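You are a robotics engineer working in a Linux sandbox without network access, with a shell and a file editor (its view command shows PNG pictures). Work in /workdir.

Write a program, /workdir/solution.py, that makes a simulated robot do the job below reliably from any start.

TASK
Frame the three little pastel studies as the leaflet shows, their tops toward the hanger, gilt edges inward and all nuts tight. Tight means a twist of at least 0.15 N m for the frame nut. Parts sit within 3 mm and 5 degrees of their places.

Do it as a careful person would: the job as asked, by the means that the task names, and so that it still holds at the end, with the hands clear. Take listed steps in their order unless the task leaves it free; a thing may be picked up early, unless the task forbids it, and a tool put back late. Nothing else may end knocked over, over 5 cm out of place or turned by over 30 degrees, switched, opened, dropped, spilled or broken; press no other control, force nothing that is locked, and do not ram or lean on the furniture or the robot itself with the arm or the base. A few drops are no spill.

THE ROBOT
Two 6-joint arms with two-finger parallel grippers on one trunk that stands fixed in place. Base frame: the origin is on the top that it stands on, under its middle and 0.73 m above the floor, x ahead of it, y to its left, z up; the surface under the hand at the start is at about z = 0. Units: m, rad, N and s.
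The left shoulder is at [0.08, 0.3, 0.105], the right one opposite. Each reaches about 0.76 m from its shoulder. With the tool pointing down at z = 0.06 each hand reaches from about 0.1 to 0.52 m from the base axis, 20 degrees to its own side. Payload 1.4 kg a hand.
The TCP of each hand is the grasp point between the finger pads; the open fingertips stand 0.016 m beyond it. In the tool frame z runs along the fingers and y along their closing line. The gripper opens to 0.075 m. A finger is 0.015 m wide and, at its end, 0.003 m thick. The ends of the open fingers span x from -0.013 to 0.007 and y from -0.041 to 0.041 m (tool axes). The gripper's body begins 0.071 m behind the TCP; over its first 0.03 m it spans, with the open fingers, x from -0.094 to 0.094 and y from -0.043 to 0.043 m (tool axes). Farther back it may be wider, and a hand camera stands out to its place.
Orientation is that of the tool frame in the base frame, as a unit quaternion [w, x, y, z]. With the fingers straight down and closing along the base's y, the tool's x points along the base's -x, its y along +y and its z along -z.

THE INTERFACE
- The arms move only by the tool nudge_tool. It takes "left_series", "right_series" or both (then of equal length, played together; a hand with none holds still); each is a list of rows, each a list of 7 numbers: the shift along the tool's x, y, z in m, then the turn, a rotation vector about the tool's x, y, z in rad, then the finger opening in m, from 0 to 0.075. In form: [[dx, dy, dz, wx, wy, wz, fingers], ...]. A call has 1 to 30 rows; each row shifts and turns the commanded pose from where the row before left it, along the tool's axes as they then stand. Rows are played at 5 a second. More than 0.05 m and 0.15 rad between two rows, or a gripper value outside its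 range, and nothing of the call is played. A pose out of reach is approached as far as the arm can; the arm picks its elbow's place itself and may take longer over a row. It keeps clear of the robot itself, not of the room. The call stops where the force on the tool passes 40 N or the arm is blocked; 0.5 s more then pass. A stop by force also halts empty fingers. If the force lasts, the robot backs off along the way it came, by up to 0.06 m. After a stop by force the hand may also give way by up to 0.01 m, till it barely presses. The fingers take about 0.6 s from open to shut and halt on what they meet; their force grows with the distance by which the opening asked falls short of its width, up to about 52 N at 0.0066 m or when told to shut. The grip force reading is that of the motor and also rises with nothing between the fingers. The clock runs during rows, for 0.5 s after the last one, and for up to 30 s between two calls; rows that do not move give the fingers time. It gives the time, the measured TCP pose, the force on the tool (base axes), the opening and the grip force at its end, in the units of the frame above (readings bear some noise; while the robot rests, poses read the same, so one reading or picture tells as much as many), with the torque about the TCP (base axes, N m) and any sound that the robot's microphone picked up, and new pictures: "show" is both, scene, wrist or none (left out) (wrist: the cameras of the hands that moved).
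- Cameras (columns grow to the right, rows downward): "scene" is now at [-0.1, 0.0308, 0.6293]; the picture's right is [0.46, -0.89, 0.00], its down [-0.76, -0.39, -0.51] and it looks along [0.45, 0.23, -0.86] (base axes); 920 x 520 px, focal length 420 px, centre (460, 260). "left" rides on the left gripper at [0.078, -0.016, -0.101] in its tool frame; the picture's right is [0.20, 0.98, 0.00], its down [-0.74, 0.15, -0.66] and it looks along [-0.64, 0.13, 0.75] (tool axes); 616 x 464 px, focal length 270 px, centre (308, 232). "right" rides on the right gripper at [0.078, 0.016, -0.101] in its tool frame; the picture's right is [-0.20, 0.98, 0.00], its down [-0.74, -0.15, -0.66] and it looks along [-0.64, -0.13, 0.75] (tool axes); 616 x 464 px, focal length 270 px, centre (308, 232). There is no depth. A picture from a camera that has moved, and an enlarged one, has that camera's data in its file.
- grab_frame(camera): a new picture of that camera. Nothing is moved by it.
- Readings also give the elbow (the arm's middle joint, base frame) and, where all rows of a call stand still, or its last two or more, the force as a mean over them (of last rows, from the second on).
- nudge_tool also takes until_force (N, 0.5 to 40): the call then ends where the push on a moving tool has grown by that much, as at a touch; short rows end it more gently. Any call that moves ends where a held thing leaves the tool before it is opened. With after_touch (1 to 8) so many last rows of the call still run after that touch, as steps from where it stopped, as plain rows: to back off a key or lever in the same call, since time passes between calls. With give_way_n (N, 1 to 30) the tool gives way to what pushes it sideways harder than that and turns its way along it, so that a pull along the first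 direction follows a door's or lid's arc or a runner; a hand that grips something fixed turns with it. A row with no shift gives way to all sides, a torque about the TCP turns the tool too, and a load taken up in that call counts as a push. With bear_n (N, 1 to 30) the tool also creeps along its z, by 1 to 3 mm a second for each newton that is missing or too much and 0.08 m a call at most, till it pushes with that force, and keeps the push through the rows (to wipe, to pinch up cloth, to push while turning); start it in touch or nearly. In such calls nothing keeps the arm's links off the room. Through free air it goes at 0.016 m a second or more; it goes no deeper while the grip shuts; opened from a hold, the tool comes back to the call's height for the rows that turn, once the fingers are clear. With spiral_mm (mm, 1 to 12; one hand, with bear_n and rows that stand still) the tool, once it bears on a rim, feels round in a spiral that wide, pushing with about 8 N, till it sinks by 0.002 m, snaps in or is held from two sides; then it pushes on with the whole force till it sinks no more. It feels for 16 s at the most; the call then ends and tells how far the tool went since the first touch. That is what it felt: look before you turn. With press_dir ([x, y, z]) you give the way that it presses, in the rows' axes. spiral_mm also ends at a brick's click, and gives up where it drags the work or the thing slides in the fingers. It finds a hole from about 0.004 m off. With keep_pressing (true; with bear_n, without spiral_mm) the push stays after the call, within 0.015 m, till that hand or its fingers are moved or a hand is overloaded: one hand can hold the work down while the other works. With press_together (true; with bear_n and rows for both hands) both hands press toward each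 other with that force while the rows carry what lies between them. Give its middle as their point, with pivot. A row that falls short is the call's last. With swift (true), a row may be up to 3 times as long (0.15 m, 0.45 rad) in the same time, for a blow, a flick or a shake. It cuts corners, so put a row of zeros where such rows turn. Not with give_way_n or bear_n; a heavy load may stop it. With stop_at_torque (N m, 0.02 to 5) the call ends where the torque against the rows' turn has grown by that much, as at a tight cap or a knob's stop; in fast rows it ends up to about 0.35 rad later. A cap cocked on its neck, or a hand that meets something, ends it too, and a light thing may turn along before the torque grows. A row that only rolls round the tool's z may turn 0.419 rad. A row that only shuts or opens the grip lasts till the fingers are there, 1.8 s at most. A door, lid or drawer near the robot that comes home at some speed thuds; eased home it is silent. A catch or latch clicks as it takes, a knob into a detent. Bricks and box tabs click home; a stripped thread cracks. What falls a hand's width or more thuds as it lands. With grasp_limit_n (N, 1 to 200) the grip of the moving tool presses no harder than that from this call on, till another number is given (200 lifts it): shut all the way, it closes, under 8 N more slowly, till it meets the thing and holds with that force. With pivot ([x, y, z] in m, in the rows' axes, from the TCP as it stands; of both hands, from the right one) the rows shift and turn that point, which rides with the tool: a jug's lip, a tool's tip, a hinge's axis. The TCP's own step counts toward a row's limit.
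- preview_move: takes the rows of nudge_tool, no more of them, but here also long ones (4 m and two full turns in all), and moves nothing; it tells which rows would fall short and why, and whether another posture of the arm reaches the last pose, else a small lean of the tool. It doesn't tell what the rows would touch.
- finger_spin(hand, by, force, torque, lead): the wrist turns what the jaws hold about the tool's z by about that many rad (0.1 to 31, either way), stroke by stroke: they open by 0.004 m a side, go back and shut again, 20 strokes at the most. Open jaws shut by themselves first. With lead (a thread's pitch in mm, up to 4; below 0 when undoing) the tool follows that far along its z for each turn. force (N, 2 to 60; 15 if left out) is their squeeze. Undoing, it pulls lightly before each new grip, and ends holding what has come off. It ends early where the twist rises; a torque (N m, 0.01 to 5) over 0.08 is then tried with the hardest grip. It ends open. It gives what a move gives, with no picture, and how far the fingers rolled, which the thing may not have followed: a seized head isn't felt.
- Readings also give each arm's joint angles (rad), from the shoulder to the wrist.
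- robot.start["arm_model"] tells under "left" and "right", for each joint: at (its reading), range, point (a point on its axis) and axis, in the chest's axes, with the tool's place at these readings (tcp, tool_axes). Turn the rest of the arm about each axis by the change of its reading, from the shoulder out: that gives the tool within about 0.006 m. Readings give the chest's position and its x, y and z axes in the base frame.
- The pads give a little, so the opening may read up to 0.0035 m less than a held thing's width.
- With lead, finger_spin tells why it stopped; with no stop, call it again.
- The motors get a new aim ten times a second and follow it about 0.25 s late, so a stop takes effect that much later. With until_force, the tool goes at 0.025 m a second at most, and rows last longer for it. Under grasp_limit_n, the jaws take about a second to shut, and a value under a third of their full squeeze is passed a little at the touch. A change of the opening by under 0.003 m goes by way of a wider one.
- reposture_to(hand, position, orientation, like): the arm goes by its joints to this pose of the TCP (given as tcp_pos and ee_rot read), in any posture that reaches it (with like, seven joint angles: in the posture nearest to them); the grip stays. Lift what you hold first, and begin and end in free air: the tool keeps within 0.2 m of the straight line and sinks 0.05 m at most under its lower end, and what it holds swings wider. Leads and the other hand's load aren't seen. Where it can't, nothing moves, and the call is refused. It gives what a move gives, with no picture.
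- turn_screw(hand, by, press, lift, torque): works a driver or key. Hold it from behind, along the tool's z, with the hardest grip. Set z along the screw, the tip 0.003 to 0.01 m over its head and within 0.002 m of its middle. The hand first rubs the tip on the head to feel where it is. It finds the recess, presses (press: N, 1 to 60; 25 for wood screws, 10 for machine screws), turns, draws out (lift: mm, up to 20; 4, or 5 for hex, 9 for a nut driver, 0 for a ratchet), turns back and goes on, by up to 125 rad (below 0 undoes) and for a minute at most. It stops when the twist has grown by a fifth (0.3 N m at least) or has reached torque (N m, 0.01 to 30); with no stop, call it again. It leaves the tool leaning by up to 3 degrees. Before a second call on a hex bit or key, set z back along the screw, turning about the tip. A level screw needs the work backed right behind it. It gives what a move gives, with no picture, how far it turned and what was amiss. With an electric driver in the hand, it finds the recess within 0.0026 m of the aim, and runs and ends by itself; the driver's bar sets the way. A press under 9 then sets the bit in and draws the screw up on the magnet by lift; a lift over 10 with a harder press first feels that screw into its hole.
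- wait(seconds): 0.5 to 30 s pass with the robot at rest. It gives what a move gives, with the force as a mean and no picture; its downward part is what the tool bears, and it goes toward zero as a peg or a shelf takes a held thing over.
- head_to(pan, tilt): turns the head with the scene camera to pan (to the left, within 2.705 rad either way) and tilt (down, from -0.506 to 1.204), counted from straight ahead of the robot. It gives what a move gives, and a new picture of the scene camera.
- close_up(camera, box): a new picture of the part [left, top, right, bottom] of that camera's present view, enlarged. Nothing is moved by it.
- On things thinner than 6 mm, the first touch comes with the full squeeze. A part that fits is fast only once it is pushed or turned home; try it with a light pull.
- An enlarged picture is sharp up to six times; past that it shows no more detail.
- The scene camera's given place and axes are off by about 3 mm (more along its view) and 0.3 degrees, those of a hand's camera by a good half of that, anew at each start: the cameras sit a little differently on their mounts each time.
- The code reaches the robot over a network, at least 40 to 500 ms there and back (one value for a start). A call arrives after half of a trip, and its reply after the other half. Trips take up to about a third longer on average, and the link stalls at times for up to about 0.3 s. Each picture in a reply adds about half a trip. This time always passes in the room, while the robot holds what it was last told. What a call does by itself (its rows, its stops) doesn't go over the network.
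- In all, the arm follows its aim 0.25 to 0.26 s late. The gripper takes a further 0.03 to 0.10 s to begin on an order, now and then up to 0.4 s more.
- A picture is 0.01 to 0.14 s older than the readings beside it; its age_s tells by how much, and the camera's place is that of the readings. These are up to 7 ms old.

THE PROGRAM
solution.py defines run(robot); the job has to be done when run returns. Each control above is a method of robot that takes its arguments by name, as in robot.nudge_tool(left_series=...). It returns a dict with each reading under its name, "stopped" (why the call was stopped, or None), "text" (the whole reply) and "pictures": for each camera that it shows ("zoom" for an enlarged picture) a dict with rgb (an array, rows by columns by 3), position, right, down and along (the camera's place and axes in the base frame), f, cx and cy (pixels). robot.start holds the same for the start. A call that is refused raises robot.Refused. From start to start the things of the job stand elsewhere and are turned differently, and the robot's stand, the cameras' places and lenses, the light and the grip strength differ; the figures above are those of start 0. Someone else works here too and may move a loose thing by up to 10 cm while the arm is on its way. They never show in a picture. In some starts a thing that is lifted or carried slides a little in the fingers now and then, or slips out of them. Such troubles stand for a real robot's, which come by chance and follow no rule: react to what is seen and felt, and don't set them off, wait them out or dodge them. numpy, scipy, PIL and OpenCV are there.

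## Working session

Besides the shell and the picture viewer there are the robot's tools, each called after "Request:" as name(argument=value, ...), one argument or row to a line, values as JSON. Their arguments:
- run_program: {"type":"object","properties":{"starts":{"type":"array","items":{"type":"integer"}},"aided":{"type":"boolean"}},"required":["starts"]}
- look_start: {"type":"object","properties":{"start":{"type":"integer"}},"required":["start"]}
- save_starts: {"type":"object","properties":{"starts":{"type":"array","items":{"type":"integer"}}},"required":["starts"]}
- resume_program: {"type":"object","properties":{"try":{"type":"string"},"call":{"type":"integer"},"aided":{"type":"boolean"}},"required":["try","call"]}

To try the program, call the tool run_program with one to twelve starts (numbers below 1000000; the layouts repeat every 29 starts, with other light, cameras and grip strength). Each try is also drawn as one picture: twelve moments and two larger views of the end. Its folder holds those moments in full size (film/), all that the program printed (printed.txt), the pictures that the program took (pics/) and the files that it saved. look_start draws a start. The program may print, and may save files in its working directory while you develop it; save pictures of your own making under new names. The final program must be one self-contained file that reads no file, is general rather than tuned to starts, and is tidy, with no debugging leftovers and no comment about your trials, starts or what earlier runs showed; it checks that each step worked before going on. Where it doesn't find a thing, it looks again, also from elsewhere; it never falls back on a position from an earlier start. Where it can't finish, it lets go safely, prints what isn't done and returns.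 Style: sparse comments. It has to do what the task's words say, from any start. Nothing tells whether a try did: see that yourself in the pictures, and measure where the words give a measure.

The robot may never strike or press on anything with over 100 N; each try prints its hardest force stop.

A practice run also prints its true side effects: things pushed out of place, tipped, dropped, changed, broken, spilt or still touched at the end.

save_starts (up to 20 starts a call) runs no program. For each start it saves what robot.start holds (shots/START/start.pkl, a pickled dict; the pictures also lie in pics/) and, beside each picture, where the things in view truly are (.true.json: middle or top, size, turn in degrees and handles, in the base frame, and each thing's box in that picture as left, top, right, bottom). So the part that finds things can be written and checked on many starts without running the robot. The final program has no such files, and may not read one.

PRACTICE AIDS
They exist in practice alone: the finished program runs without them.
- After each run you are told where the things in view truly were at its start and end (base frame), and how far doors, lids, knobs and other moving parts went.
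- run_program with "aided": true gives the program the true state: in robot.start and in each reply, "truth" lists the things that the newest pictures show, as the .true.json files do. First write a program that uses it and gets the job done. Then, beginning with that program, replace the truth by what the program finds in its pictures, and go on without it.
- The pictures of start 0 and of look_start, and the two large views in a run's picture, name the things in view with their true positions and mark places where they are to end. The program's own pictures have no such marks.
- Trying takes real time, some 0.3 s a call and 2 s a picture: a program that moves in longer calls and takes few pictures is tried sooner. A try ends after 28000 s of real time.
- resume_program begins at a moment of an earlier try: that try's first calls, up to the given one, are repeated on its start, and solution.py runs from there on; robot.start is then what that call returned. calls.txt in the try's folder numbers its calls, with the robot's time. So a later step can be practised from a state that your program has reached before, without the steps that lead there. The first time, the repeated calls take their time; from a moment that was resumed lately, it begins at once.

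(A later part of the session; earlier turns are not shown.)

```bash
cd /workdir; wc -l src/*; cat src/a_geom.py src/b_shapes.py src/c_fit.py src/d_arm.py
```

```text
   104 src/a_geom.py
   219 src/b_shapes.py
   223 src/c_fit.py
    86 src/d_arm.py
    72 src/e_room.py
   136 src/f_find.py
   169 src/g_hand.py
   179 src/h_bench.py
   404 src/i_plan.py
   483 src/j_job.py
  2075 total
"""Frames three pastel studies with the left arm, guided by the scene and hand cameras."""
import contextlib
import functools
import itertools

import cv2
import numpy as np
from scipy.linalg import block_diag
from scipy.spatial import ConvexHull
from scipy.spatial.transform import Rotation

MM = 0.001
DEG = np.pi / 180
UP = np.array([0.0, 0.0, 1.0])


# ---------------------------------------------------------------- rigid motions

def turn(v):
    return cv2.Rodrigues(np.array(v, float))[0]


def turn_of(R):
    return Rotation.from_matrix(R).as_rotvec()


def about_z(a):
    return turn([0, 0, a])


def frame(R=None, p=None):
    M = np.eye(4)
    if R is not None:
        M[:3, :3] = R
    if p is not None:
        M[:3, 3] = p
    return M


def inv(M):
    return frame(M[:3, :3].T, -M[:3, :3].T @ M[:3, 3])


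def carry(M, X):
    return np.asarray(X, float) @ M[:3, :3].T + M[:3, 3]


def square(R):
    U, _, V = np.linalg.svd(R)
    return U @ V


def flat(x, y, z, yaw=0.0):
    return frame(about_z(yaw), [x, y, z])


def yaw_of(M):
    return np.arctan2(M[1, 0] - M[0, 1], M[0, 0] + M[1, 1])


def lean_of(M):
    return np.arccos(np.clip(M[2, 2], -1, 1))


def wrap(a):
    return (a + np.pi) % (2 * np.pi) - np.pi


def moved(M, d):
    """M shifted by d[:3] and turned about its own origin by d[3:], in base axes."""
    d = np.asarray(d, float)
    return frame(turn(d[3:]) @ M[:3, :3] if len(d) > 3 else M[:3, :3], M[:3, 3] + d[:3])


def gap(A, B):
    """The d for which moved(A, d) is B."""
    return np.r_[B[:3, 3] - A[:3, 3], turn_of(B[:3, :3] @ A[:3, :3].T)]


def raised(M, h):
    M = np.array(M)
    M[..., 2, 3] += h
    return M


def swung(M, v, centre):
    """M turned by the rotation vector v about the point centre."""
    R = turn(v)
    return frame(R, centre - R @ centre) @ M


def between(A, B, step=0.015):
    """Poses along the straight way from A to B, without A."""
    d = gap(A, B)
    count = int(max(norm(d[:3]), norm(d[3:]) * 0.15) / step) + 1
    return np.array([moved(A, d * (k + 1) / count) for k in range(count)])


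def norm(v):
    return np.linalg.norm(v, axis=-1)


def unit(v):
    return v / np.maximum(norm(v), 1e-12)[..., None]
# ---------------------------------------------------------------- shapes of the parts

BRIGHT = np.array([0.33, 0.34, 0.33])
YELLOW = np.array([0.55, 0.3, -0.85])
ANY = np.zeros(3)


class Solid:
    """A convex lump, for sight lines and clearances."""

    def __init__(self, corners):
        self.corners = np.array(corners, float)
        planes = ConvexHull(self.corners).equations
        self.planes = planes[np.unique(planes.round(5), axis=0, return_index=True)[1]]

    def hides(self, eye, X, slack=-0.3 * MM):
        n, d = self.planes[:, :3], self.planes[:, 3] - slack
        a, b = eye @ n.T + d, X @ n.T + d
        t = a / np.where(np.abs(a - b) < 1e-12, 1e-12, a - b)
        enter = np.where((a > 0) & (b <= 0), t, 0).max(1)
        leave = np.where((a <= 0) & (b > 0), t, 1).min(1)
        return (enter < leave) & ~((a > 0) & (b > 0)).any(1)

    def distance(self, X):
        return (X @ self.planes[:, :3].T + self.planes[:, 3]).max(-1)


def block(x, y, z):
    return Solid([[a * MM, b * MM, c * MM] for a in x for b in y for c in z])


def post(x, y, r, z, sides=8):
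    return Solid([[(x + r * np.cos(a)) * MM, (y + r * np.sin(a)) * MM, c * MM]
                  for a in np.arange(sides) * 2 * np.pi / sides for c in z])


class Shape:
    """Solids and edge samples in mm; the origin is the middle of the underside."""

    def __init__(self, name, length, width, height):
        self.name = name
        self.size = np.array([length, width, height]) * MM
        self.solids, self.rows, self.holes = [], [], np.zeros((0, 3))

    def sample(self, p, along, inward, colour, span, faces=(0, 0, 0, 0, 0, 0), weight=1.0, flank=0.0):
        self.rows.append(np.r_[np.array(p) * MM, along, inward, colour, faces, span * MM, weight, flank * MM])

    def line(self, a, b, inward, colour, **more):
        a, b = np.array(a, float), np.array(b, float)
        n = max(2, int(norm(b - a) / (3 if norm(b - a) < 40 else 5)))
        for k in range(n):
            self.sample(a + (b - a) * (k + 1) / (n + 1), unit(b - a), inward, colour, norm(b - a) / n, **more)

    def rectangle(self, x, y, z, colour, **more):
        for k, s in enumerate((1, -1)):
            self.line([x[0], y[k], z], [x[1], y[k], z], [0, s, 0], colour, **more)
            self.line([x[k], y[0], z], [x[k], y[1], z], [s, 0, 0], colour, **more)

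    def circle(self, x, y, z, r, colour, face=0, n=16, **more):
        for a in np.arange(n) * 2 * np.pi / n:
            out = np.array([np.cos(a), np.sin(a), 0])
            faces = np.r_[out, UP * face] if face else np.zeros(6)
            self.sample([x, y, z] + r * out, np.cross(UP, out), -out - UP * face, colour,
                        2 * np.pi * r / n, faces=faces, **more)

    def outline(self, x, y, z, colour, skip=None, **more):
        """The edges of a block, counted only where they bound its silhouette."""
        span, axes = np.array([x, y, z], float), np.eye(3)
        for k in range(3):
            i, j = (k + 1) % 3, (k + 2) % 3
            for u in (0, 1):
                for v in (0, 1):
                    a, b = np.zeros(3), np.zeros(3)
                    a[k], b[k] = span[k]
                    a[i] = b[i] = span[i, u]
                    a[j] = b[j] = span[j, v]
                    if skip is None or not skip(*(a + b) / 2):
                        n1, n2 = axes[i] * (2 * u - 1), axes[j] * (2 * v - 1)
                        self.line(a, b, -n1 - n2, colour, faces=np.r_[n1, n2], **more)

    def rod(self, x, y, r, z, **more):
        """An upright cylinder, whose two flanks move with the viewer."""
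        for flank in both(r):
            self.line([x, y, z[0]], [x, y, z[1]], [0, 0, 0], ANY, flank=flank, **more)

    def bore(self, places, z, r=3.2):
        self.holes = np.array([[x, y, 0] for x, y in places]) * MM
        for x, y in places:
            self.circle(x, y, z, r, -BRIGHT, weight=2.0)

    def done(self):
        rows = np.array(self.rows)
        self.p, self.along, self.inward, self.colour, self.n1, self.n2 = np.split(rows[:, :18], 6, axis=1)
        self.span, self.weight, self.flank = rows[:, 18:].T
        self.corners = np.vstack([s.corners for s in self.solids]) if self.solids else self.p
        return self


def both(v):
    return -v, v


MAT = 9 * MM
BOARD, POCKET_DEPTH, STUD_TOP, THREAD_END, PIN_TOP = 12, 3, 60, 41, 26
STUDS = [(x, y) for x in both(125) for y in both(68)]
PINS = [(x, y) for x in both(125) for y in both(35)]
POCKETS = {'pear': -74, 'birch': 0, 'hill': 74}


def make_back():
    s = Shape('back', 270, 156, BOARD)
    s.solids = [block(both(135), both(78), (0, BOARD - POCKET_DEPTH))]
    s.solids += [post(x, y, 2.4, (BOARD, STUD_TOP), 6) for x, y in STUDS]
    s.solids += [post(x, y, 2.4, (BOARD, PIN_TOP), 6) for x, y in PINS]
    s.solids += [post(0, -90, 12, (0, 6))]
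    s.circle(0, -90, 4, 12, YELLOW)
    for x, y in STUDS:
        s.rod(x, y, 2.5, (BOARD + 2, STUD_TOP - 2))
    s.rectangle(both(135), both(78), BOARD, BRIGHT)
    for x in POCKETS.values():
        s.rectangle((x - 26.7, x + 26.7), both(43.2), BOARD, -BRIGHT, weight=0.7)
    return s.done()


def make_study():
    s = Shape('study', 52, 85, 15)
    s.solids = [block(both(26), both(42.5), (0, 15))]
    s.rectangle(both(26), both(42.5), 15, ANY)
    s.outline(both(26), both(42.5), (0, 15), ANY, skip=lambda x, y, z: z > 14, weight=0.7)
    return s.done()


def make_spacer(name, length, hole):
    s = Shape(name, length, 20, 18)
    s.solids = [block(both(length / 2), both(10), (0, 18))]
    s.rectangle(both(length / 2), both(10), 18, BRIGHT)
    s.bore([(x, 0) for x in both(hole)], 18)
    return s.done()


def make_moulding(name, length, hole, lap):
    """lap is the height range of the halved ends; the gilt strip lies toward +y."""
    s = Shape(name, length, 28, 14)
    mid = length / 2 - 29
    s.solids = [block(both(mid), both(14), (0, 14)), block(both(length / 2), both(14), lap)]
    s.outline(both(mid), both(14), (0, 14), -BRIGHT, skip=lambda x, y, z: abs(x) > 1 or y > 0 and z > 13)
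    for ends in ((-length / 2, -mid), (mid, length / 2)):
        s.outline(ends, both(14), lap, -BRIGHT, skip=lambda x, y, z: abs(x) < mid + 1)
    s.outline(both(mid), (9, 14.2), (11.2, 14), YELLOW, skip=lambda x, y, z: y < 14 or abs(x) > 1, weight=1.5)
    s.line([-mid, 8.7, 14], [mid, 8.7, 14], [0, 1, 0], YELLOW, weight=1.5)
    for x in both(mid):
        s.line([x, 9, 14], [x, 14, 14], [-np.sign(x), 0, 0], YELLOW, weight=1.5)
    s.bore([(x, 0) for x in both(hole)], lap[1])
    return s.done()


def make_glazing():
    s = Shape('glazing', 270, 156, 3)
    s.solids = [block(both(135), both(78), (0, 3))]
    for x, y in STUDS:
        s.circle(x, y, 3, 6, BRIGHT, n=24, weight=2.0)
    s.bore(STUDS, 3)
    return s.done()


def make_nut():
    s = Shape('nut', 24, 24, 14)
    s.solids = [post(0, 0, 11.3, (5, 13.4), 12), post(0, 0, 8, (0, 5))]
    s.circle(0, 0, 13.1, 11.4, YELLOW, face=1, n=32)
    s.circle(0, 0, 4.9, 11.4, YELLOW, face=-1, n=32)
    s.rod(0, 0, 11.3, (4, 14))
    s.bore([(0, 0)], 13.6, 2.8)
    return s.done()


def make_leaflet():
    """The origin is the middle of the foot; the sheet leans back toward -y."""
    s = Shape('leaflet', 420, 152, 263)
    s.solids = [Solid([[x * MM, y * MM, z * MM] for x in both(210) for y, z in ((0, 0), (-152, 0), (-152, 263))])]
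    s.line([-210, 0, 0], [210, 0, 0], [0, -0.5, 0.87], BRIGHT, weight=0.3)
    s.line([-210, -152, 263], [210, -152, 263], [0, 0.5, -0.87], BRIGHT, weight=0.3)
    for x in both(210):
        s.line([x, 0, 0], [x, -152, 263], [-np.sign(x), 0, 0], BRIGHT, weight=0.3)
    return s.done()


def make_rest():
    s = Shape('rest', 160, 70, 26)
    for x, y, z in (((-80, -60), both(35), (0, 26)), ((60, 80), both(35), (0, 26)), (both(60), both(15), (0, 12))):
        s.solids.append(block(x, y, z))
        s.outline(x, y, z, YELLOW, skip=lambda x, y, z: abs(x) == 60 and z < 20, weight=0.6)
    return s.done()


BACK, STUDY, GLAZING, NUT = make_back(), make_study(), make_glazing(), make_nut()
LEAFLET, REST = make_leaflet(), make_rest()
LONG_SPACER = make_spacer('long spacer', 270, 125)
SHORT_SPACER = make_spacer('short spacer', 114, 35)
LONG_MOULDING = make_moulding('long moulding', 278, 125, (0, 7))
SHORT_MOULDING = make_moulding('short moulding', 164, 68, (7, 14))

PALM = block((-84, -4), both(45), (-92, -66))
LENS = Solid([np.array([0.085, -0.0175, -0.109]) + 0.016 * (a * np.array([0.2, 0.98, 0])
              + b * np.array([-0.74, 0.15, -0.66]) + 0.6 * c * np.array([-0.64, 0.13, 0.75]))
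              for a in both(1) for b in both(1) for c in both(1)])
STRUT = Solid([[x * MM, (y + dy) * MM, (z + dz) * MM] for x, y, z in ((-20, 0, -135), (82, -17, -120))
               for dy in both(7) for dz in both(7)])


WRIST = post(-44, 0, 36, (-200, -92))


def fingers(opening):
    """Two wedges and their slides, in the tool's frame."""
    h = opening / MM / 2
    wedge = [(6, 0, 17), (-3, 0, 17), (6, 3, 17), (-3, 3, 17), (-14, 0, 2), (9, 0, -66), (-44, 0, -66),
             (-44, 0, -50), (9, 26, -50), (9, 26, -66), (-44, 26, -66)]
    solids = [Solid([[x * MM, s * (h + y) * MM, z * MM] for x, y, z in wedge]) for s in both(1)]
    return solids + [block((-44, 9), (h - 38, h + 26), (-76, -63)), block((-92, -40), (-h - 26, 38 - h), (-76, -63))]
# ---------------------------------------------------------------- fitting shapes to pictures

class Body:
    """A thing's pose, kept relative to the parent that it rides on, if any."""

    def __init__(self, shape, pose, name=''):
        self.shape, self.local, self.parent = shape, pose, None
        self.name = name or (shape.name if shape else '')
        self.support, self.seen = 0.0, 0.0
        self.seated = self.askew = False

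    @property
    def pose(self):
        return self.local if self.parent is None else self.parent.pose @ self.local

    @pose.setter
    def pose(self, M):
        self.local = M if self.parent is None else inv(self.parent.pose) @ M

    def attach(self, parent):
        pose = self.pose
        self.parent = parent
        self.pose = pose

    def rides(self, other):
        return self is other or self.parent is not None and self.parent.rides(other)


class View:
    """A picture whose camera rides on the body mount, at offset."""

    def __init__(self, picture, mount, offset=np.eye(4), blockers=()):
        self.rgb = picture['rgb']
        self.soft = cv2.GaussianBlur(self.rgb.astype(np.float32), (0, 0), 0.9)
        self.f, self.centre = picture['f'], np.array([picture['cx'], picture['cy']]) - 0.5
        self.mount, self.offset, self.blockers = mount, offset, list(blockers)

    @property
    def pose(self):
        return self.mount.pose @ self.offset

    def project(self, X):
        d = carry(inv(self.pose), X)
        return self.centre + self.f * d[..., :2] / np.maximum(d[..., 2:], 1e-3)

    def inside(self, X, border=2):
        uv = self.project(X)
        return ((uv > border) & (uv < np.array(self.rgb.shape[1::-1]) - 1 - border)).all(-1)

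    def colours(self, uv):
        uv = np.asarray(uv, np.float32)
        grid = uv.reshape(uv.shape[0], -1, 2)
        return cv2.remap(self.soft, grid[..., 0], grid[..., 1], cv2.INTER_LINEAR,
                         borderMode=cv2.BORDER_REPLICATE).reshape(uv.shape[:-1] + (3,))

    def clear(self, X, bodies):
        """Which of the points X are in the picture and hidden by nothing."""
        free, eye = self.inside(X), self.pose[:3, 3]
        lumps = [(b.pose, b.shape.solids, -0.3 * MM) for b in bodies if b.shape is not GLAZING]
        lumps += [(carrier.pose, solids, slack) for carrier, solids, slack in self.blockers]
        for pose, solids, slack in lumps:
            back = inv(pose)
            local, origin = carry(back, X), carry(back, eye)
            for solid in solids:
                if free.any():
                    free[free] = ~solid.hides(origin, local[free], slack)
        return free


def camera_pose(picture):
    return frame(square(np.c_[picture['right'], picture['down'], picture['along']]), picture['position'])


def edge_evidence(view, body, bodies, reach):
    """For each visible edge sample, the strongest image edges across it within reach (m)."""
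    s, R, C = body.shape, body.pose[:3, :3], view.pose
    X = carry(body.pose, s.p)
    sight = unit(C[:3, 3] - X) @ R
    bulge = unit(np.cross(s.along, sight)) * s.flank[:, None]
    X, inward = X + bulge @ R.T, s.inward - unit(bulge)
    a, b = (s.n1 * sight).sum(1), (s.n2 * sight).sum(1)
    keep = np.flatnonzero((a * b < 0) | ~s.n1.any(1))
    keep = keep[view.clear(X[keep], bodies)] if len(keep) else keep
    if len(keep) < 3:
        return None
    X = X[keep]
    uv = view.project(X)
    step = view.project(X + s.along[keep] @ R.T * 0.1 * MM) - uv
    along = unit(step)
    across = np.c_[-along[:, 1], along[:, 0]]
    d = carry(inv(C), X)
    scale = view.f / d[:, 2]
    slope = (np.c_[across, -(across * d[:, :2]).sum(1) / d[:, 2]] * scale[:, None]) @ C[:3, :3].T
    sense = np.sign((slope * (inward[keep] @ R.T)).sum(1))
    length = norm(step) / (0.1 * MM) * s.span[keep]
    half = int(np.clip(reach * np.percentile(scale, 70), 4, 70))
    sideways = np.linspace(-0.4, 0.4, 5)[None, :] * np.clip(length, 1, 10)[:, None]
    grid = (uv[:, None, None] + np.arange(-half - 2, half + 3)[None, :, None, None] * across[:, None, None]
            + sideways[:, None, :, None] * along[:, None, None])
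    profile = view.colours(grid).mean(2)
    change = (profile[:, 2:] - profile[:, :-2]) / 2
    colour = s.colour[keep]
    signed = (change * colour[:, None]).sum(2) * sense[:, None]
    g = np.where(colour.any(1)[:, None], signed, norm(change) / np.sqrt(3))
    left, mid, right = g[:, :-2], g[:, 1:-1], g[:, 2:]
    peak = np.where((mid > left) & (mid >= right) & (mid > 0.8), mid, 0)
    best = np.argsort(-peak, axis=1)[:, :6]
    pick = lambda v: np.take_along_axis(v, best, 1)
    fine = 0.5 * pick(left - right) / np.minimum(pick(left - 2 * mid + right), -1e-6)
    height = pick(peak)
    strength = height / (height + 3.0) * np.sqrt(height / np.maximum(height[:, :1], 1e-6)).clip(0.45, 1)
    swell = sense * np.where(colour.sum(1) < -0.5, -1, 1) * np.hypot(0.3, 0.08 * MM * scale)
    return dict(view=view, body=body, X=X, slope=slope, scale=scale, swell=swell,
                at=best - half + np.clip(fine, -0.5, 0.5), strength=strength,
                weight=s.weight[keep] * np.minimum(1, length / 6))


class Problem:
    """Edge evidence, linear in the motions of the free bodies and in how much each outline looks swollen."""

    def __init__(self, views, fitted, bodies, free, reach):
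        self.found = [e for v in views for b in fitted for e in [edge_evidence(v, b, bodies, reach)] if e]
        rows = []
        for n, e in enumerate(self.found):
            J = np.zeros((len(e['X']), 6 * len(free) + len(self.found)))
            J[:, 6 * len(free) + n] = e['swell']
            for k, b in enumerate(free):
                sign = e['body'].rides(b) - e['view'].mount.rides(b)
                if sign:
                    J[:, 6 * k:6 * k + 6] = sign * np.c_[e['slope'], np.cross(e['X'] - b.pose[:3, 3], e['slope'])]
            rows.append(J)
        if rows:
            self.J = np.vstack(rows)
            for key in ('at', 'strength', 'weight', 'scale'):
                setattr(self, key, np.concatenate([e[key] for e in self.found]))
            self.noise = np.hypot(0.5, 0.15 * MM * self.scale)

    def match(self, d, blur):
        """Per sample: how well an image edge agrees after the motion d, and where that edge is."""
        width = np.hypot(2 * self.noise, blur * self.scale)
        fit = self.strength * np.exp(-0.5 * ((self.at - (self.J @ d)[:, None]) / width[:, None]) ** 2)
        k = fit.argmax(1)
        rows = np.arange(len(k))
        return fit[rows, k], self.at[rows, k], width

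    def settle(self, d, mean, stiffness, blurs):
        swells = len(self.found)
        d, mean, stiffness = np.pad(d, (0, swells)), np.pad(mean, (0, swells)), block_diag(stiffness, np.eye(swells))
        for blur in blurs:
            fit, at, width = self.match(d, blur)
            w = fit * self.weight / width ** 2
            information = (self.J * w[:, None]).T @ self.J + stiffness
            d = np.linalg.solve(information, self.J.T @ (w * at) + stiffness @ mean)
        score = self.match(d, blurs[-1])[0] @ self.weight - 0.5 * (d - mean) @ stiffness @ (d - mean)
        return score, d, information

    def candidates(self, mean, spread, blur, tries, rng):
        """The best of many motions drawn from the prior."""
        some = rng.permutation(len(self.J))[:500]
        offsets = np.arange(-90, 91)
        width = np.hypot(2 * self.noise, blur * self.scale)[some, None, None]
        table = (self.strength[some, :, None] * np.exp(-0.5 * ((self.at[some, :, None] - offsets) / width) ** 2)).max(1)
        table *= self.weight[some, None]
        draws = mean + (rng.standard_normal((tries, len(mean))) * rng.uniform(0.3, 1.3, (tries, 1))) @ spread.T
        for shrink in (0.3, 0.12, 0):
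            shift = np.clip(np.rint(draws @ self.J[some, :len(mean)].T).astype(int) + 90, 0, 180)
            best = draws[np.argsort(-table[np.arange(len(some)), shift].sum(1))[:24]]
            noise = rng.standard_normal((24 * 40, len(mean))) @ spread.T * shrink
            draws = np.vstack([best, np.repeat(best, 40, 0) + noise])
        return list(best[::2])


def fit(views, fitted, bodies, priors, reach, tries=0):
    """Moves the bodies in priors {body: covariance}, parents first, till the fitted ones match the views.

    Sets each fitted body's support (share of its visible edges found) and seen (their amount),
    and returns the covariance of the poses."""
    free = list(priors)
    expected = [b.local for b in free]
    spread = np.linalg.cholesky(block_diag(*priors.values()))
    stiffness = np.linalg.inv(spread @ spread.T)
    rng = np.random.default_rng(0)
    for b in fitted:
        b.support = b.seen = 0.0
    stages = [(reach, tries), (max(reach / 3, 2.5 * MM), 0), (2 * MM, 0)]
    for span, count in stages[0 if tries or reach > 3 * MM else 1:]:
        problem = Problem(views, fitted, bodies, free, span)
        if not problem.found:
            return spread @ spread.T
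        mean = np.concatenate([gap(b.pose, b.pose @ inv(b.local) @ M) for b, M in zip(free, expected)])
        blur = min(span / 5, 2.5 * MM)
        starts = [0 * mean] + (problem.candidates(mean, spread, blur, count, rng) if count else [])
        blurs = np.r_[blur, blur, blur, blur / 2, blur / 2, blur / 4, blur / 4, 0, 0] if span > 2 * MM else np.zeros(5)
        _, d, information = max((problem.settle(d, mean, stiffness, blurs) for d in starts), key=lambda r: r[0])
        for k, b in enumerate(free):
            b.pose = moved(b.pose, d[6 * k:6 * k + 6])
    agree = np.minimum(problem.match(d, 0.2 * MM)[0] / 0.45, 1)
    for e, a in zip(problem.found, np.split(agree, np.cumsum([len(e['X']) for e in problem.found]))):
        e['body'].support += a @ e['weight']
        e['body'].seen += e['weight'].sum()
    for b in fitted:
        b.support /= max(b.seen, 1e-6)
    return np.linalg.inv(information)[:len(spread), :len(spread)]


def agreement(bodies):
    """The support of the bodies taken together, and how much of them was seen."""
    seen = sum(b.seen for b in bodies)
    return sum(b.support * b.seen for b in bodies) / max(seen, 1e-6), seen


def lying(shift, yaw, lift=0.01 * MM, lean=0.005 * DEG):
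    return np.diag([shift, shift, lift, lean, lean, yaw]) ** 2


def loose(shift, angle):
    return np.diag([shift] * 3 + [angle] * 3) ** 2


def in_axes(M, cov):
    """A covariance given in the axes of M, in base axes."""
    R = block_diag(M[:3, :3], M[:3, :3])
    return R @ cov @ R.T
# ---------------------------------------------------------------- the arm's geometry

JOINTS = [0, 1, 3, 4, 5, 6]
# Balls round the hand's camera and body (middle, radius) that the upper arm's axis has to stay out of.
KEEP_OUT = np.array([[61, -25, -128, 72], [-28, -6, -69, 88]]) * MM


def spin(axis, a):
    """Rotations by the angles a about a coordinate axis."""
    a = np.asarray(a, float)
    i, j = (axis + 1) % 3, (axis + 2) % 3
    R = np.zeros(a.shape + (3, 3))
    R[..., axis, axis] = 1
    R[..., i, i] = R[..., j, j] = np.cos(a)
    R[..., j, i], R[..., i, j] = np.sin(a), -np.sin(a)
    return R


class Chain:
    """Closed-form kinematics, for one pose or for arrays of them."""

    def __init__(self, start):
        model = start['arm_model']['left']
        at, points = np.array(model['at'])[JOINTS], np.array(model['point'])[JOINTS]
        self.low, self.high = np.array(model['range'])[JOINTS].T
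        self.foot = np.r_[points[0, :2], points[1, 2]] + start['chest position']
        self.hip = norm(points[1, :2] - points[0, :2])
        self.upper, self.fore = norm(points[2] - points[1]), norm(points[3] - points[2])
        self.bend = np.arccos((points[3, 2] - points[2, 2]) / self.fore) - at[1] - at[2]
        link = spin(2, -at[0]) @ spin(1, at[1:4].sum()) @ UP
        self.wrist = (points[4] - points[3]) @ link
        self.hand = np.array(model['tool_axes']) @ (model['tcp'] - points[3] - self.wrist * link) * [1, 0, 1]

    def points(self, q):
        """Shoulder, elbow, wrist bend and wrist centre."""
        q = np.asarray(q, float)
        out = spin(2, -q[..., 0])[..., 0]
        slopes = (np.pi / 2 + 0 * q[..., 1], q[..., 1], q[..., 1] + q[..., 2] + self.bend, q[..., 1:4].sum(-1))
        links = [length * (np.sin(a)[..., None] * out + np.cos(a)[..., None] * UP)
                 for length, a in zip((self.hip, self.upper, self.fore, self.wrist), slopes)]
        return self.foot + np.cumsum(links, 0)

    def pose(self, q):
        q = np.asarray(q, float)
        M = np.zeros(q.shape[:-1] + (4, 4))
        R = spin(2, -q[..., 0]) @ spin(1, q[..., 1:4].sum(-1)) @ spin(0, np.pi / 2 - q[..., 4]) @ spin(2, -q[..., 5])
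        M[..., :3, :3], M[..., :3, 3], M[..., 3, 3] = R, self.points(q)[3] + R @ self.hand, 1
        return M

    def joints(self, M):
        """The angles for M, and by how much the arm could still stretch (below zero: out of reach)."""
        R = M[..., :3, :3]
        centre = M[..., :3, 3] - R @ self.hand - self.foot
        swing = np.arctan2(centre[..., 1], centre[..., 0])
        R = spin(2, -swing) @ R
        slope = np.arctan2(-R[..., 0, 2], -R[..., 2, 2]) + np.pi
        r = norm(centre[..., :2]) - self.hip - self.wrist * np.sin(slope)
        z = centre[..., 2] - self.wrist * np.cos(slope)
        far = np.hypot(r, z)
        elbow = np.arccos(np.clip((far ** 2 - self.upper ** 2 - self.fore ** 2) / (2 * self.upper * self.fore), -1, 1))
        lift = np.arctan2(r, z) - np.arctan2(self.fore * np.sin(elbow), self.upper + self.fore * np.cos(elbow))
        elbow = elbow - self.bend
        q = np.stack([-swing, lift, elbow, slope - lift - elbow, np.pi / 2 + np.arcsin(np.clip(R[..., 1, 2], -1, 1)),
                      -np.arctan2(R[..., 1, 0], R[..., 1, 1])], -1)
        return q, self.upper + self.fore - far

    def stretch(self, q):
        elbow = np.maximum(q[..., 2] + self.bend, 0)
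        return self.upper + self.fore - np.sqrt(self.upper ** 2 + self.fore ** 2 + 2 * self.upper * self.fore * np.cos(elbow))

    def within(self, q):
        """The nearest angles that keep off the stops and leave the elbow bent."""
        q = np.clip(q, self.low + 1 * DEG, self.high - 1 * DEG)
        q[2] = max(q[2], 10 * DEG - self.bend)
        return q

    def room(self, q):
        """The angle that is left to the nearest stop."""
        return np.minimum(q - self.low, self.high - q).min(-1)

    def elbow_room(self, q):
        """How far the hand keeps off the upper arm."""
        shoulder, elbow = self.points(q)[:2, ..., None, :]
        X, axis = spread_over(self.pose(q), KEEP_OUT[:, :3]) - shoulder, unit(elbow - shoulder)
        foot = np.clip((X * axis).sum(-1, keepdims=True), 0, self.upper) * axis
        return (norm(X - foot) - KEEP_OUT[:, 3]).min(-1)
```

```bash
cd /workdir; cat src/e_room.py src/f_find.py src/g_hand.py
```

```text
# ---------------------------------------------------------------- clearances

def skin(solids, step):
    """Points spread over the faces of the solids."""
    points = []
    for solid in solids:
        for a, b, c in solid.corners[ConvexHull(solid.corners).simplices]:
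            n = int(max(norm(b - a), norm(c - a), norm(c - b)) / step * 1.5) + 1
            points += [a + ((b - a) * i + (c - a) * j) / n for i in range(n + 1) for j in range(n + 1 - i)]
    points = np.vstack([s.corners for s in solids] + [points])
    corners = sum(len(s.corners) for s in solids)
    first = np.unique(np.rint(points / step), axis=0, return_index=True)[1]
    return points[np.union1d(first, np.arange(corners))]


@functools.lru_cache(None)
def hand_skin(opening_mm):
    """The finger ends, and the rest of the hand."""
    wedges = skin(fingers(opening_mm * MM)[:2], 5 * MM)
    near = wedges[:, 2] > -15 * MM
    return wedges[near], np.vstack([wedges[~near][::2], skin(fingers(opening_mm * MM)[2:] + [PALM, LENS, STRUT, WRIST], 12 * MM)])


@functools.lru_cache(None)
def part_skin(shape):
    return skin(shape.solids, 8 * MM)


def spread_over(poses, X):
    """The points X as carried by each of the poses."""
    return X @ np.swapaxes(poses[..., :3, :3], -1, -2) + poses[..., None, :3, 3]


class Relief:
    """The height of everything on the table, widened by a small and by a large margin."""
    CELL, CORNER, SIZE = 2 * MM, np.array([-0.15, -0.35]), (620, 520)

    def __init__(self, bodies, foot=None):
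        top = np.full(self.SIZE, MAT, np.float32)
        for b in bodies:
            for solid in b.shape.solids:
                self.stamp(top, b.pose, solid)
        if foot is not None:
            self.stamp(top, flat(*foot[:2], 0), post(0, 0, 42, (0, 100), 12))
        disc = lambda n: cv2.getStructuringElement(cv2.MORPH_ELLIPSE, (n, n))
        self.fine, self.wide = cv2.dilate(top, disc(3)), cv2.dilate(top, disc(9))

    def stamp(self, top, pose, solid):
        corners = carry(pose, solid.corners)
        cells = np.rint((corners[:, :2] - self.CORNER) / self.CELL).astype(np.int32)
        low, high = np.maximum(cells.min(0), 0), np.minimum(cells.max(0) + 1, self.SIZE)
        if (high <= low).any():
            return
        mask = np.zeros(high - low, np.uint8)
        cv2.fillConvexPoly(mask, cv2.convexHull(np.ascontiguousarray((cells - low)[:, ::-1], np.int32)), 1)
        x, y = np.meshgrid(*(np.arange(low[k], high[k]) * self.CELL + self.CORNER[k] for k in (0, 1)), indexing='ij')
        height = np.full(mask.shape, corners[:, 2].max())
        for n, d in zip(solid.planes[:, :3] @ pose[:3, :3].T, solid.planes[:, 3]):
            if n[2] > 0.3:
                height = np.minimum(height, (n @ pose[:3, 3] - d - n[0] * x - n[1] * y) / n[2])
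        area = top[low[0]:high[0], low[1]:high[1]]
        np.maximum(area, height * mask, out=area, casting='unsafe')

    def above(self, X, wide=True):
        """How far the lowest of the points X (last but one axis) is over the relief."""
        cells = np.clip(((X[..., :2] - self.CORNER) / self.CELL + 0.5).astype(int), 0, np.array(self.SIZE) - 1)
        return (X[..., 2] - (self.wide if wide else self.fine)[cells[..., 0], cells[..., 1]]).min(-1)

    def hand(self, poses, opening):
        """The clearances of the finger ends and of the rest of the hand."""
        tips, rest = hand_skin(int(round(opening / MM)))
        return self.above(spread_over(poses, tips), False), self.above(spread_over(poses, rest))
# ---------------------------------------------------------------- finding parts anywhere on the table

# Mean colours of each study in five bands from its top down, in percent of the back's white.
PAINTINGS = {'hill': [[64, 74, 96], [73, 77, 92], [59, 62, 65], [77, 79, 56], [80, 80, 56]],
             'birch': [[100, 84, 54], [101, 84, 52], [80, 72, 56], [69, 62, 56], [80, 57, 42]],
             'pear': [[50, 43, 54], [50, 44, 54], [63, 61, 50], [89, 90, 78], [95, 94, 100]]}
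BANDS = np.array([[[x, y, 15] for x in (-18, -6, 6, 18)] for y in (-34, -17, 0, 17, 34)]) * MM
TABLE = (0.06, 0.9), (-0.18, 0.44)


class Overhead:
    """The views as seen from straight above, level by level."""
    CELL, TURNS, PAD = 2 * MM, 16, 140

    def __init__(self, views, bodies):
        self.views, self.levels, self.maps = views, {}, {}
        self.axes = [np.arange(a, b, self.CELL) for a, b in TABLE]
        self.grid = np.stack(np.meshgrid(*self.axes, indexing='ij'), -1)
        self.bodies = bodies

    def level(self, z):
        """Colours on the plane at height z, and where they are known."""
        if z not in self.levels:
            X = np.dstack([self.grid, np.full(self.grid.shape[:2], z)])
            rgb, known = np.zeros(X.shape, np.float32), np.zeros(X.shape[:2], bool)
            for view in sorted(self.views, key=lambda v: -v.f):
                new = view.inside(X) & ~known
                rgb[new] = np.mean([view.colours(view.project(X + [a, b, 0])) for a in both(0.5 * MM)
                                    for b in both(0.5 * MM)], 0)[new]
                known |= new
            coarse = X[::2, ::2].reshape(-1, 3)
            open_ = np.any([v.clear(coarse, self.bodies) for v in self.views], 0).reshape(X[::2, ::2].shape[:2])
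            self.levels[z] = rgb, known & open_.repeat(2, 0).repeat(2, 1)[:len(X), :X.shape[1]]
        return self.levels[z]

    def edges(self, z, colour, k):
        """Per cell, 0 to 100: how clearly colour rises near it in the direction k."""
        key = z, tuple(colour), k
        if key not in self.maps:
            rgb, known = self.level(z)
            tone, a = rgb @ colour.astype(np.float32), k * 2 * np.pi / self.TURNS
            gx, gy = np.gradient(tone)
            rise = np.maximum(gx * np.cos(a) + gy * np.sin(a) - 0.8 * np.abs(gy * np.cos(a) - gx * np.sin(a)), 0)
            near = cv2.dilate(np.where(known, 100 * rise / (rise + 6), 0).astype(np.uint8), np.ones((3, 3)))
            self.maps[key] = np.pad(np.where(known, near, 25), self.PAD)
        return self.maps[key]

    def window(self, padded, p):
        i, j = np.rint(p[:2] / self.CELL).astype(int) + self.PAD
        return padded[i:i + self.grid.shape[0], j:j + self.grid.shape[1]]

    def edge_score(self, shape, z, yaw):
        use = shape.colour.any(1) & (np.abs(shape.along[:, 2]) < 0.1) & (shape.n1[:, 2] + shape.n2[:, 2] >= 0)
        use &= (shape.p[:, 2] > 3.5 * MM) | (shape is GLAZING) | (shape is LEAFLET)
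        index = np.flatnonzero(use)
        R, total = about_z(yaw), np.zeros(self.grid.shape[:2], np.float32)
        index = index[::len(index) // 90 + 1]
        for i in index:
            inward = R @ shape.inward[i]
            k = int(round(np.arctan2(inward[1], inward[0]) / (2 * np.pi) * self.TURNS)) % self.TURNS
            total += self.window(self.edges(round(z + shape.p[i, 2], 3), shape.colour[i], k), R @ shape.p[i])
        return total / len(index) / 100

    def paint_score(self, name, white, z, yaw):
        key = 'paint', z
        if key not in self.maps:
            rgb = cv2.GaussianBlur(self.level(round(z + STUDY.size[2], 3))[0], (0, 0), 2) * np.float32(100 / white)
            self.maps[key] = np.pad(rgb, ((self.PAD,) * 2, (self.PAD,) * 2, (0, 0)))
        misfit = 0
        for band, colour in zip(BANDS @ about_z(yaw).T, np.float32(PAINTINGS[name])):
            misfit = misfit + np.square(sum(self.window(self.maps[key], p) for p in band) / len(band) - colour)
        return 1 - np.sqrt(misfit.sum(2) / 15) / 30

    def peaks(self, score, z, step, turns, count):
        """The best poses by score(yaw), no two of them alike."""
        found = []
        for yaw in np.arange(0, turns, step):
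            s = score(yaw)
            i, j = np.nonzero((s == cv2.dilate(s, np.ones((7, 7)))) & (s > 0.3))
            found += [(s[i[k], j[k]], *self.grid[i[k], j[k]], yaw) for k in np.argsort(-s[i, j])[:count]]
        kept = []
        for s, x, y, yaw in sorted(found, reverse=True):
            if len(kept) < count and all(np.hypot(x - a, y - b) > 10 * MM or abs(wrap(yaw - c)) > 25 * DEG for a, b, c in kept):
                kept.append((x, y, yaw))
        return [flat(x, y, z, yaw) for x, y, yaw in kept]

    def guesses(self, body, z, white, count):
        shape = body.shape
        if shape is STUDY:
            return self.peaks(lambda yaw: self.paint_score(body.name, white, z, yaw), z, 10 * DEG, 2 * np.pi, count)
        turns = 0.01 if shape is NUT else np.pi if shape in (LONG_SPACER, SHORT_SPACER, GLAZING) else 2 * np.pi
        return self.peaks(lambda yaw: self.edge_score(shape, z, yaw), z, 8 * MM / shape.size[0], turns, count)


def colour_at(views, X, bodies):
    """The median colour of those points X that some view shows."""
    colours = [v.colours(v.project(X))[v.clear(X, bodies)] for v in views]
    colours = np.vstack(colours)
    return np.median(colours, 0) if len(colours) else None


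def overlap(a, b):
    """The share of the smaller body's skin that lies inside the other."""
    a, b = sorted((a, b), key=lambda body: body.shape.size.prod())
    X = carry(inv(b.pose) @ a.pose, part_skin(a.shape))
    return np.any([solid.distance(X) < 1 * MM for solid in b.shape.solids], 0).mean()


def merged(back, riders):
    """One shape for the back with the parts on it."""
    whole = Shape('back', *BACK.size / MM)
    places = [(b.shape, inv(back.pose) @ b.pose) for b in [back] + riders]
    whole.solids = [Solid(carry(M, solid.corners)) for shape, M in places if shape is not GLAZING for solid in shape.solids]
    for s, M in places:
        p, R = carry(M, s.p), M[:3, :3].T
        covered = np.any([solid.distance(p + 2 * MM * UP) < 0.5 * MM for solid in whole.solids], 0)
        whole.rows += list(np.c_[p, s.along @ R, s.inward @ R, s.colour, s.n1 @ R, s.n2 @ R, s.span, s.weight, s.flank][~covered])
    return whole.done()


def search(overhead, body, others, heights, white=None, count=8):
    """Poses of body that the views bear out, the most convincing first. Off its first height it may lie askew."""
    found = []
    for z in heights:
        for pose in overhead.guesses(body, z, white, count):
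            trial = Body(body.shape, pose, body.name)
            trial.askew = z != heights[0]
            if any(overlap(trial, b) > 0.3 for b in others):
                continue
            reach = (14 if body.shape in (STUDY, LEAFLET) or trial.askew else 6) * MM
            lift, lean = (5 * MM, 6 * DEG) if trial.askew else (1.5 * MM, 0.005 * DEG)
            fit(overhead.views, [trial], others + [trial], {trial: lying(reach / 2, reach / body.shape.size[0], lift, lean)},
                reach, 300)
            if trial.support > 0.6 and trial.seen > 0.12 * body.shape.weight.sum():
                found.append(trial)
    return sorted(found, key=lambda b: 0.05 * b.askew - b.support * b.seen / (b.seen + 10))
# ---------------------------------------------------------------- knowing and moving the hand

class Trouble(Exception):
    pass


def gaps(A, B):
    """gap for arrays of poses that differ little."""
    R = B[..., :3, :3] @ np.swapaxes(A[..., :3, :3], -1, -2)
    skew = (R - np.swapaxes(R, -1, -2))[..., [2, 0, 1], [1, 2, 0]] / 2
    return np.concatenate([B[..., :3, 3] - A[..., :3, 3], skew], -1)


class Calibration:
    """Learns where the hand truly is from its camera: joint offsets, a shift, and the camera's seat."""
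    SIGMA = np.r_[np.array([1, 1.5, 1.5, 3.5, 3, 3]) * DEG, [20 * MM] * 3, [1.5 * MM] * 3, [0.2 * DEG] * 3]
    PLAY = np.array([0.3, 0.6, 1.3, 0.9, 0.5, 0.7]) * DEG

    def __init__(self, chain, q):
        self.chain, self.x = chain, np.zeros(15)
        self.looks, self.miss, self.shyness = [], np.zeros(6), 4 * MM
        self.learn(q, chain.pose(q), loose(2.5 * MM, 30 * DEG))

    def model(self, x, q):
        M = self.chain.pose(q + x[:6])
        M[..., :3, 3] += x[6:9]
        return M @ frame(turn(x[12:]), x[9:12])

    def slopes(self, q):
        M = self.model(self.x, q)
        return np.stack([gaps(M, self.model(self.x + step, q)) for step in np.eye(15) * 1e-5], -1) / 1e-5

    def learn(self, q, pose, cov):
        self.looks.append((q, pose, np.linalg.inv(cov + loose(0.6 * MM, 0.15 * DEG))))
        qs, poses, weights = (np.array(column) for column in zip(*self.looks))
        crowd = np.exp(-norm(qs[:, None] - qs) ** 2 / 0.01).sum(1)
        for _ in range(4):
            J, miss = self.slopes(qs), gaps(self.model(self.x, qs), poses)
            surprise = np.einsum('ni,nij,nj->n', miss, weights, miss)
            W = weights / (crowd * np.sqrt(1 + surprise / 12))[:, None, None]
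            self.cov = np.linalg.inv(np.einsum('nia,nij,njb->ab', J, W, J, optimize=True) + np.diag(self.SIGMA ** -2))
            self.x = self.x + self.cov @ (np.einsum('nia,nij,nj->a', J, W, miss, optimize=True) - self.x / self.SIGMA ** 2)
        self.miss = gap(self.model(self.x, q), pose)
        self.miss *= min(1, 6 * MM / max(norm(self.miss[:3]), 1e-9))

    def near_miss(self, q):
        """What the model missed at the last look, as far as it still holds at q."""
        return self.miss * np.exp(-norm(q - self.looks[-1][0]) ** 2 / 0.5)

    def pose(self, q):
        return moved(self.model(self.x, q), self.near_miss(q))

    def offsets(self, q):
        """By how much the true joint angles differ from those read."""
        return self.chain.joints(self.model(self.x, q))[0] - q

    def doubt(self, q):
        J = self.slopes(q)
        return 2 * J @ self.cov @ J.T + J[:, :6] * self.PLAY ** 2 @ J[:, :6].T + loose(1.2 * MM, 0.3 * DEG)

    def solve(self, M):
        M = M @ inv(frame(turn(self.x[12:]), self.x[9:12]))
        M[..., :3, 3] -= self.x[6:9]
        q, stretch = self.chain.joints(M)
        return q - self.x[:6], np.minimum(stretch, self.chain.stretch(q - self.x[:6]))

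    def joints(self, M):
        return self.solve(moved(M, -self.near_miss(self.solve(M)[0])))[0]

    def ease(self, M):
        """For poses M: 1 well within reach, 0 at its limit, below 0 beyond."""
        q, stretch = self.solve(M)
        room = np.minimum(self.chain.room(q), self.chain.room(q + self.x[:6]))
        limits = (room - 2.5 * DEG) / (12 * DEG), (stretch - 4 * MM) / (25 * MM), self.elbow_room(q) / (20 * MM)
        return np.minimum(np.min(limits, 0), 1)

    def elbow_room(self, q):
        return self.chain.elbow_room(q + self.x[:6]) - self.shyness


class Hand:
    """The left arm. Its poses are true ones; q are joint angles as the motors read them."""

    def __init__(self, robot):
        self.robot, self.chain = robot, Chain(robot.start)
        self.note(robot.start)
        self.rebase()
        self.body, self.opening = Body(None, self.command, 'hand'), 75 * MM
        self.calibration = Calibration(self.chain, self.q)
        self.lens = inv(self.body.pose) @ camera_pose(robot.start['pictures']['left'])

    @property
    def pose(self):
        return self.body.pose

    def note(self, reply):
        read = self.chain.pose(np.array(reply['left_joint angles'])[JOINTS])
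        read[:3, 3] = reply['left_tcp_pos']
        self.q = self.chain.joints(read)[0]
        self.width, self.force = reply['left_grip_width'], np.array(reply['left_force'])
        self.torque = np.array(reply['left_ft_torque'])

    def update(self, reply):
        self.note(reply)
        self.body.pose = self.calibration.pose(self.q)
        return reply

    def play(self, path, opening=None, step=35 * MM, still=0, **options):
        """Commands the joint angles of path one after the other; returns why it stopped, if it did."""
        if opening is not None:
            self.opening = float(np.clip(opening, 0, 75 * MM))
        aims, angle = [self.aim], 0.4 if options.get('swift') else 0.125
        for q, step in zip(path, np.broadcast_to(step, len(path))):
            q = self.chain.within(q)
            line = np.linspace(aims[-1], q, 9)
            d = gaps(self.chain.pose(line[:-1]), self.chain.pose(line[1:]))
            count = int(8 * max(norm(d[:, :3]).max() / step, norm(d[:, 3:]).max() / min(angle, 40 * angle * step))) + 1
            # The joints' offsets follow a change of posture only slowly.
            count = max(count, min(int(np.abs(np.diff(self.calibration.offsets(line), axis=0)).max() * 8 / DEG), 25))
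            aims += list(np.linspace(aims[-1], q, count + 1)[1:])
        aims += aims[-1:] * still
        for k in range(1, len(aims), 30):
            rows = []
            for self.aim in aims[k:k + 30]:
                M = inv(self.command) @ self.chain.pose(self.aim)
                row = np.r_[M[:3, 3], turn_of(M[:3, :3]), self.opening].round(4)
                self.command = self.command @ frame(turn(row[3:6]), row[:3])
                rows.append(row.tolist())
            reply = self.update(self.robot.nudge_tool(left_series=rows, **options))
            if reply['stopped'] or 'out of reach' in reply['text']:
                self.rebase()
                self.calibration.shyness += 4 * MM * ("robot's body" in reply['text'])
                return reply['stopped'] or 'out of reach'

    def rebase(self):
        self.aim, self.command, self.trim = self.q, self.chain.pose(self.q), np.zeros(6)

    def must(self, path, opening=None, **options):
        stop = self.play(path, opening, **options)
        if stop:
            raise Trouble(f'the arm stopped: {stop}')

    def go(self, poses, opening=None, **options):
        self.must([self.calibration.joints(M) + self.trim for M in poses], opening, **options)

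    def grip(self, opening, **options):
        self.must([], opening, still=1, **options)

    def settle(self, goal, marks, tolerance, rise=0.0, calls=9):
        """Sinks by rise onto goal in short steps, trimming the aim till the points marks (in the hand) are there."""
        for k in range(calls):
            left = max(rise - (k + 1) * 2 * MM, 0)
            q = self.calibration.joints(raised(goal, left))
            self.must([q + self.trim], step=10 * MM)
            self.trim = np.clip(self.trim + 0.6 * (q - self.q), -3 * DEG, 3 * DEG)
            miss = carry(self.pose, marks) - carry(goal, marks)
            if not left and norm(miss[:, :2]).max() < tolerance and np.abs(miss[:, 2]).max() < tolerance + 1 * MM:
                break
        return norm(miss[:, :2]).max()

    def lumps(self):
        """What of the arm may stand in a camera's way."""
        q = self.q + self.calibration.x[:6]
        centres = self.chain.points(q)
        centres = np.vstack([centres, centres[3] - 0.08 * (spin(2, -q[0]) @ spin(1, q[1:4].sum()))[:, 0]])
        ball = np.vstack([np.eye(3), -np.eye(3), unit(np.array(list(itertools.product(both(1), repeat=3)), float))])
        links = [Solid(np.vstack([a + ra * ball, b + rb * ball])) for a, b, ra, rb in
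                 zip(centres, centres[1:], (0.05, 0.065, 0.05, 0.04), (0.065, 0.05, 0.05, 0.04))]
        return [(self.body, fingers(self.width) + [PALM, LENS, STRUT, WRIST], 6 * MM), (Body(None, np.eye(4)), links, 0.01)]
```

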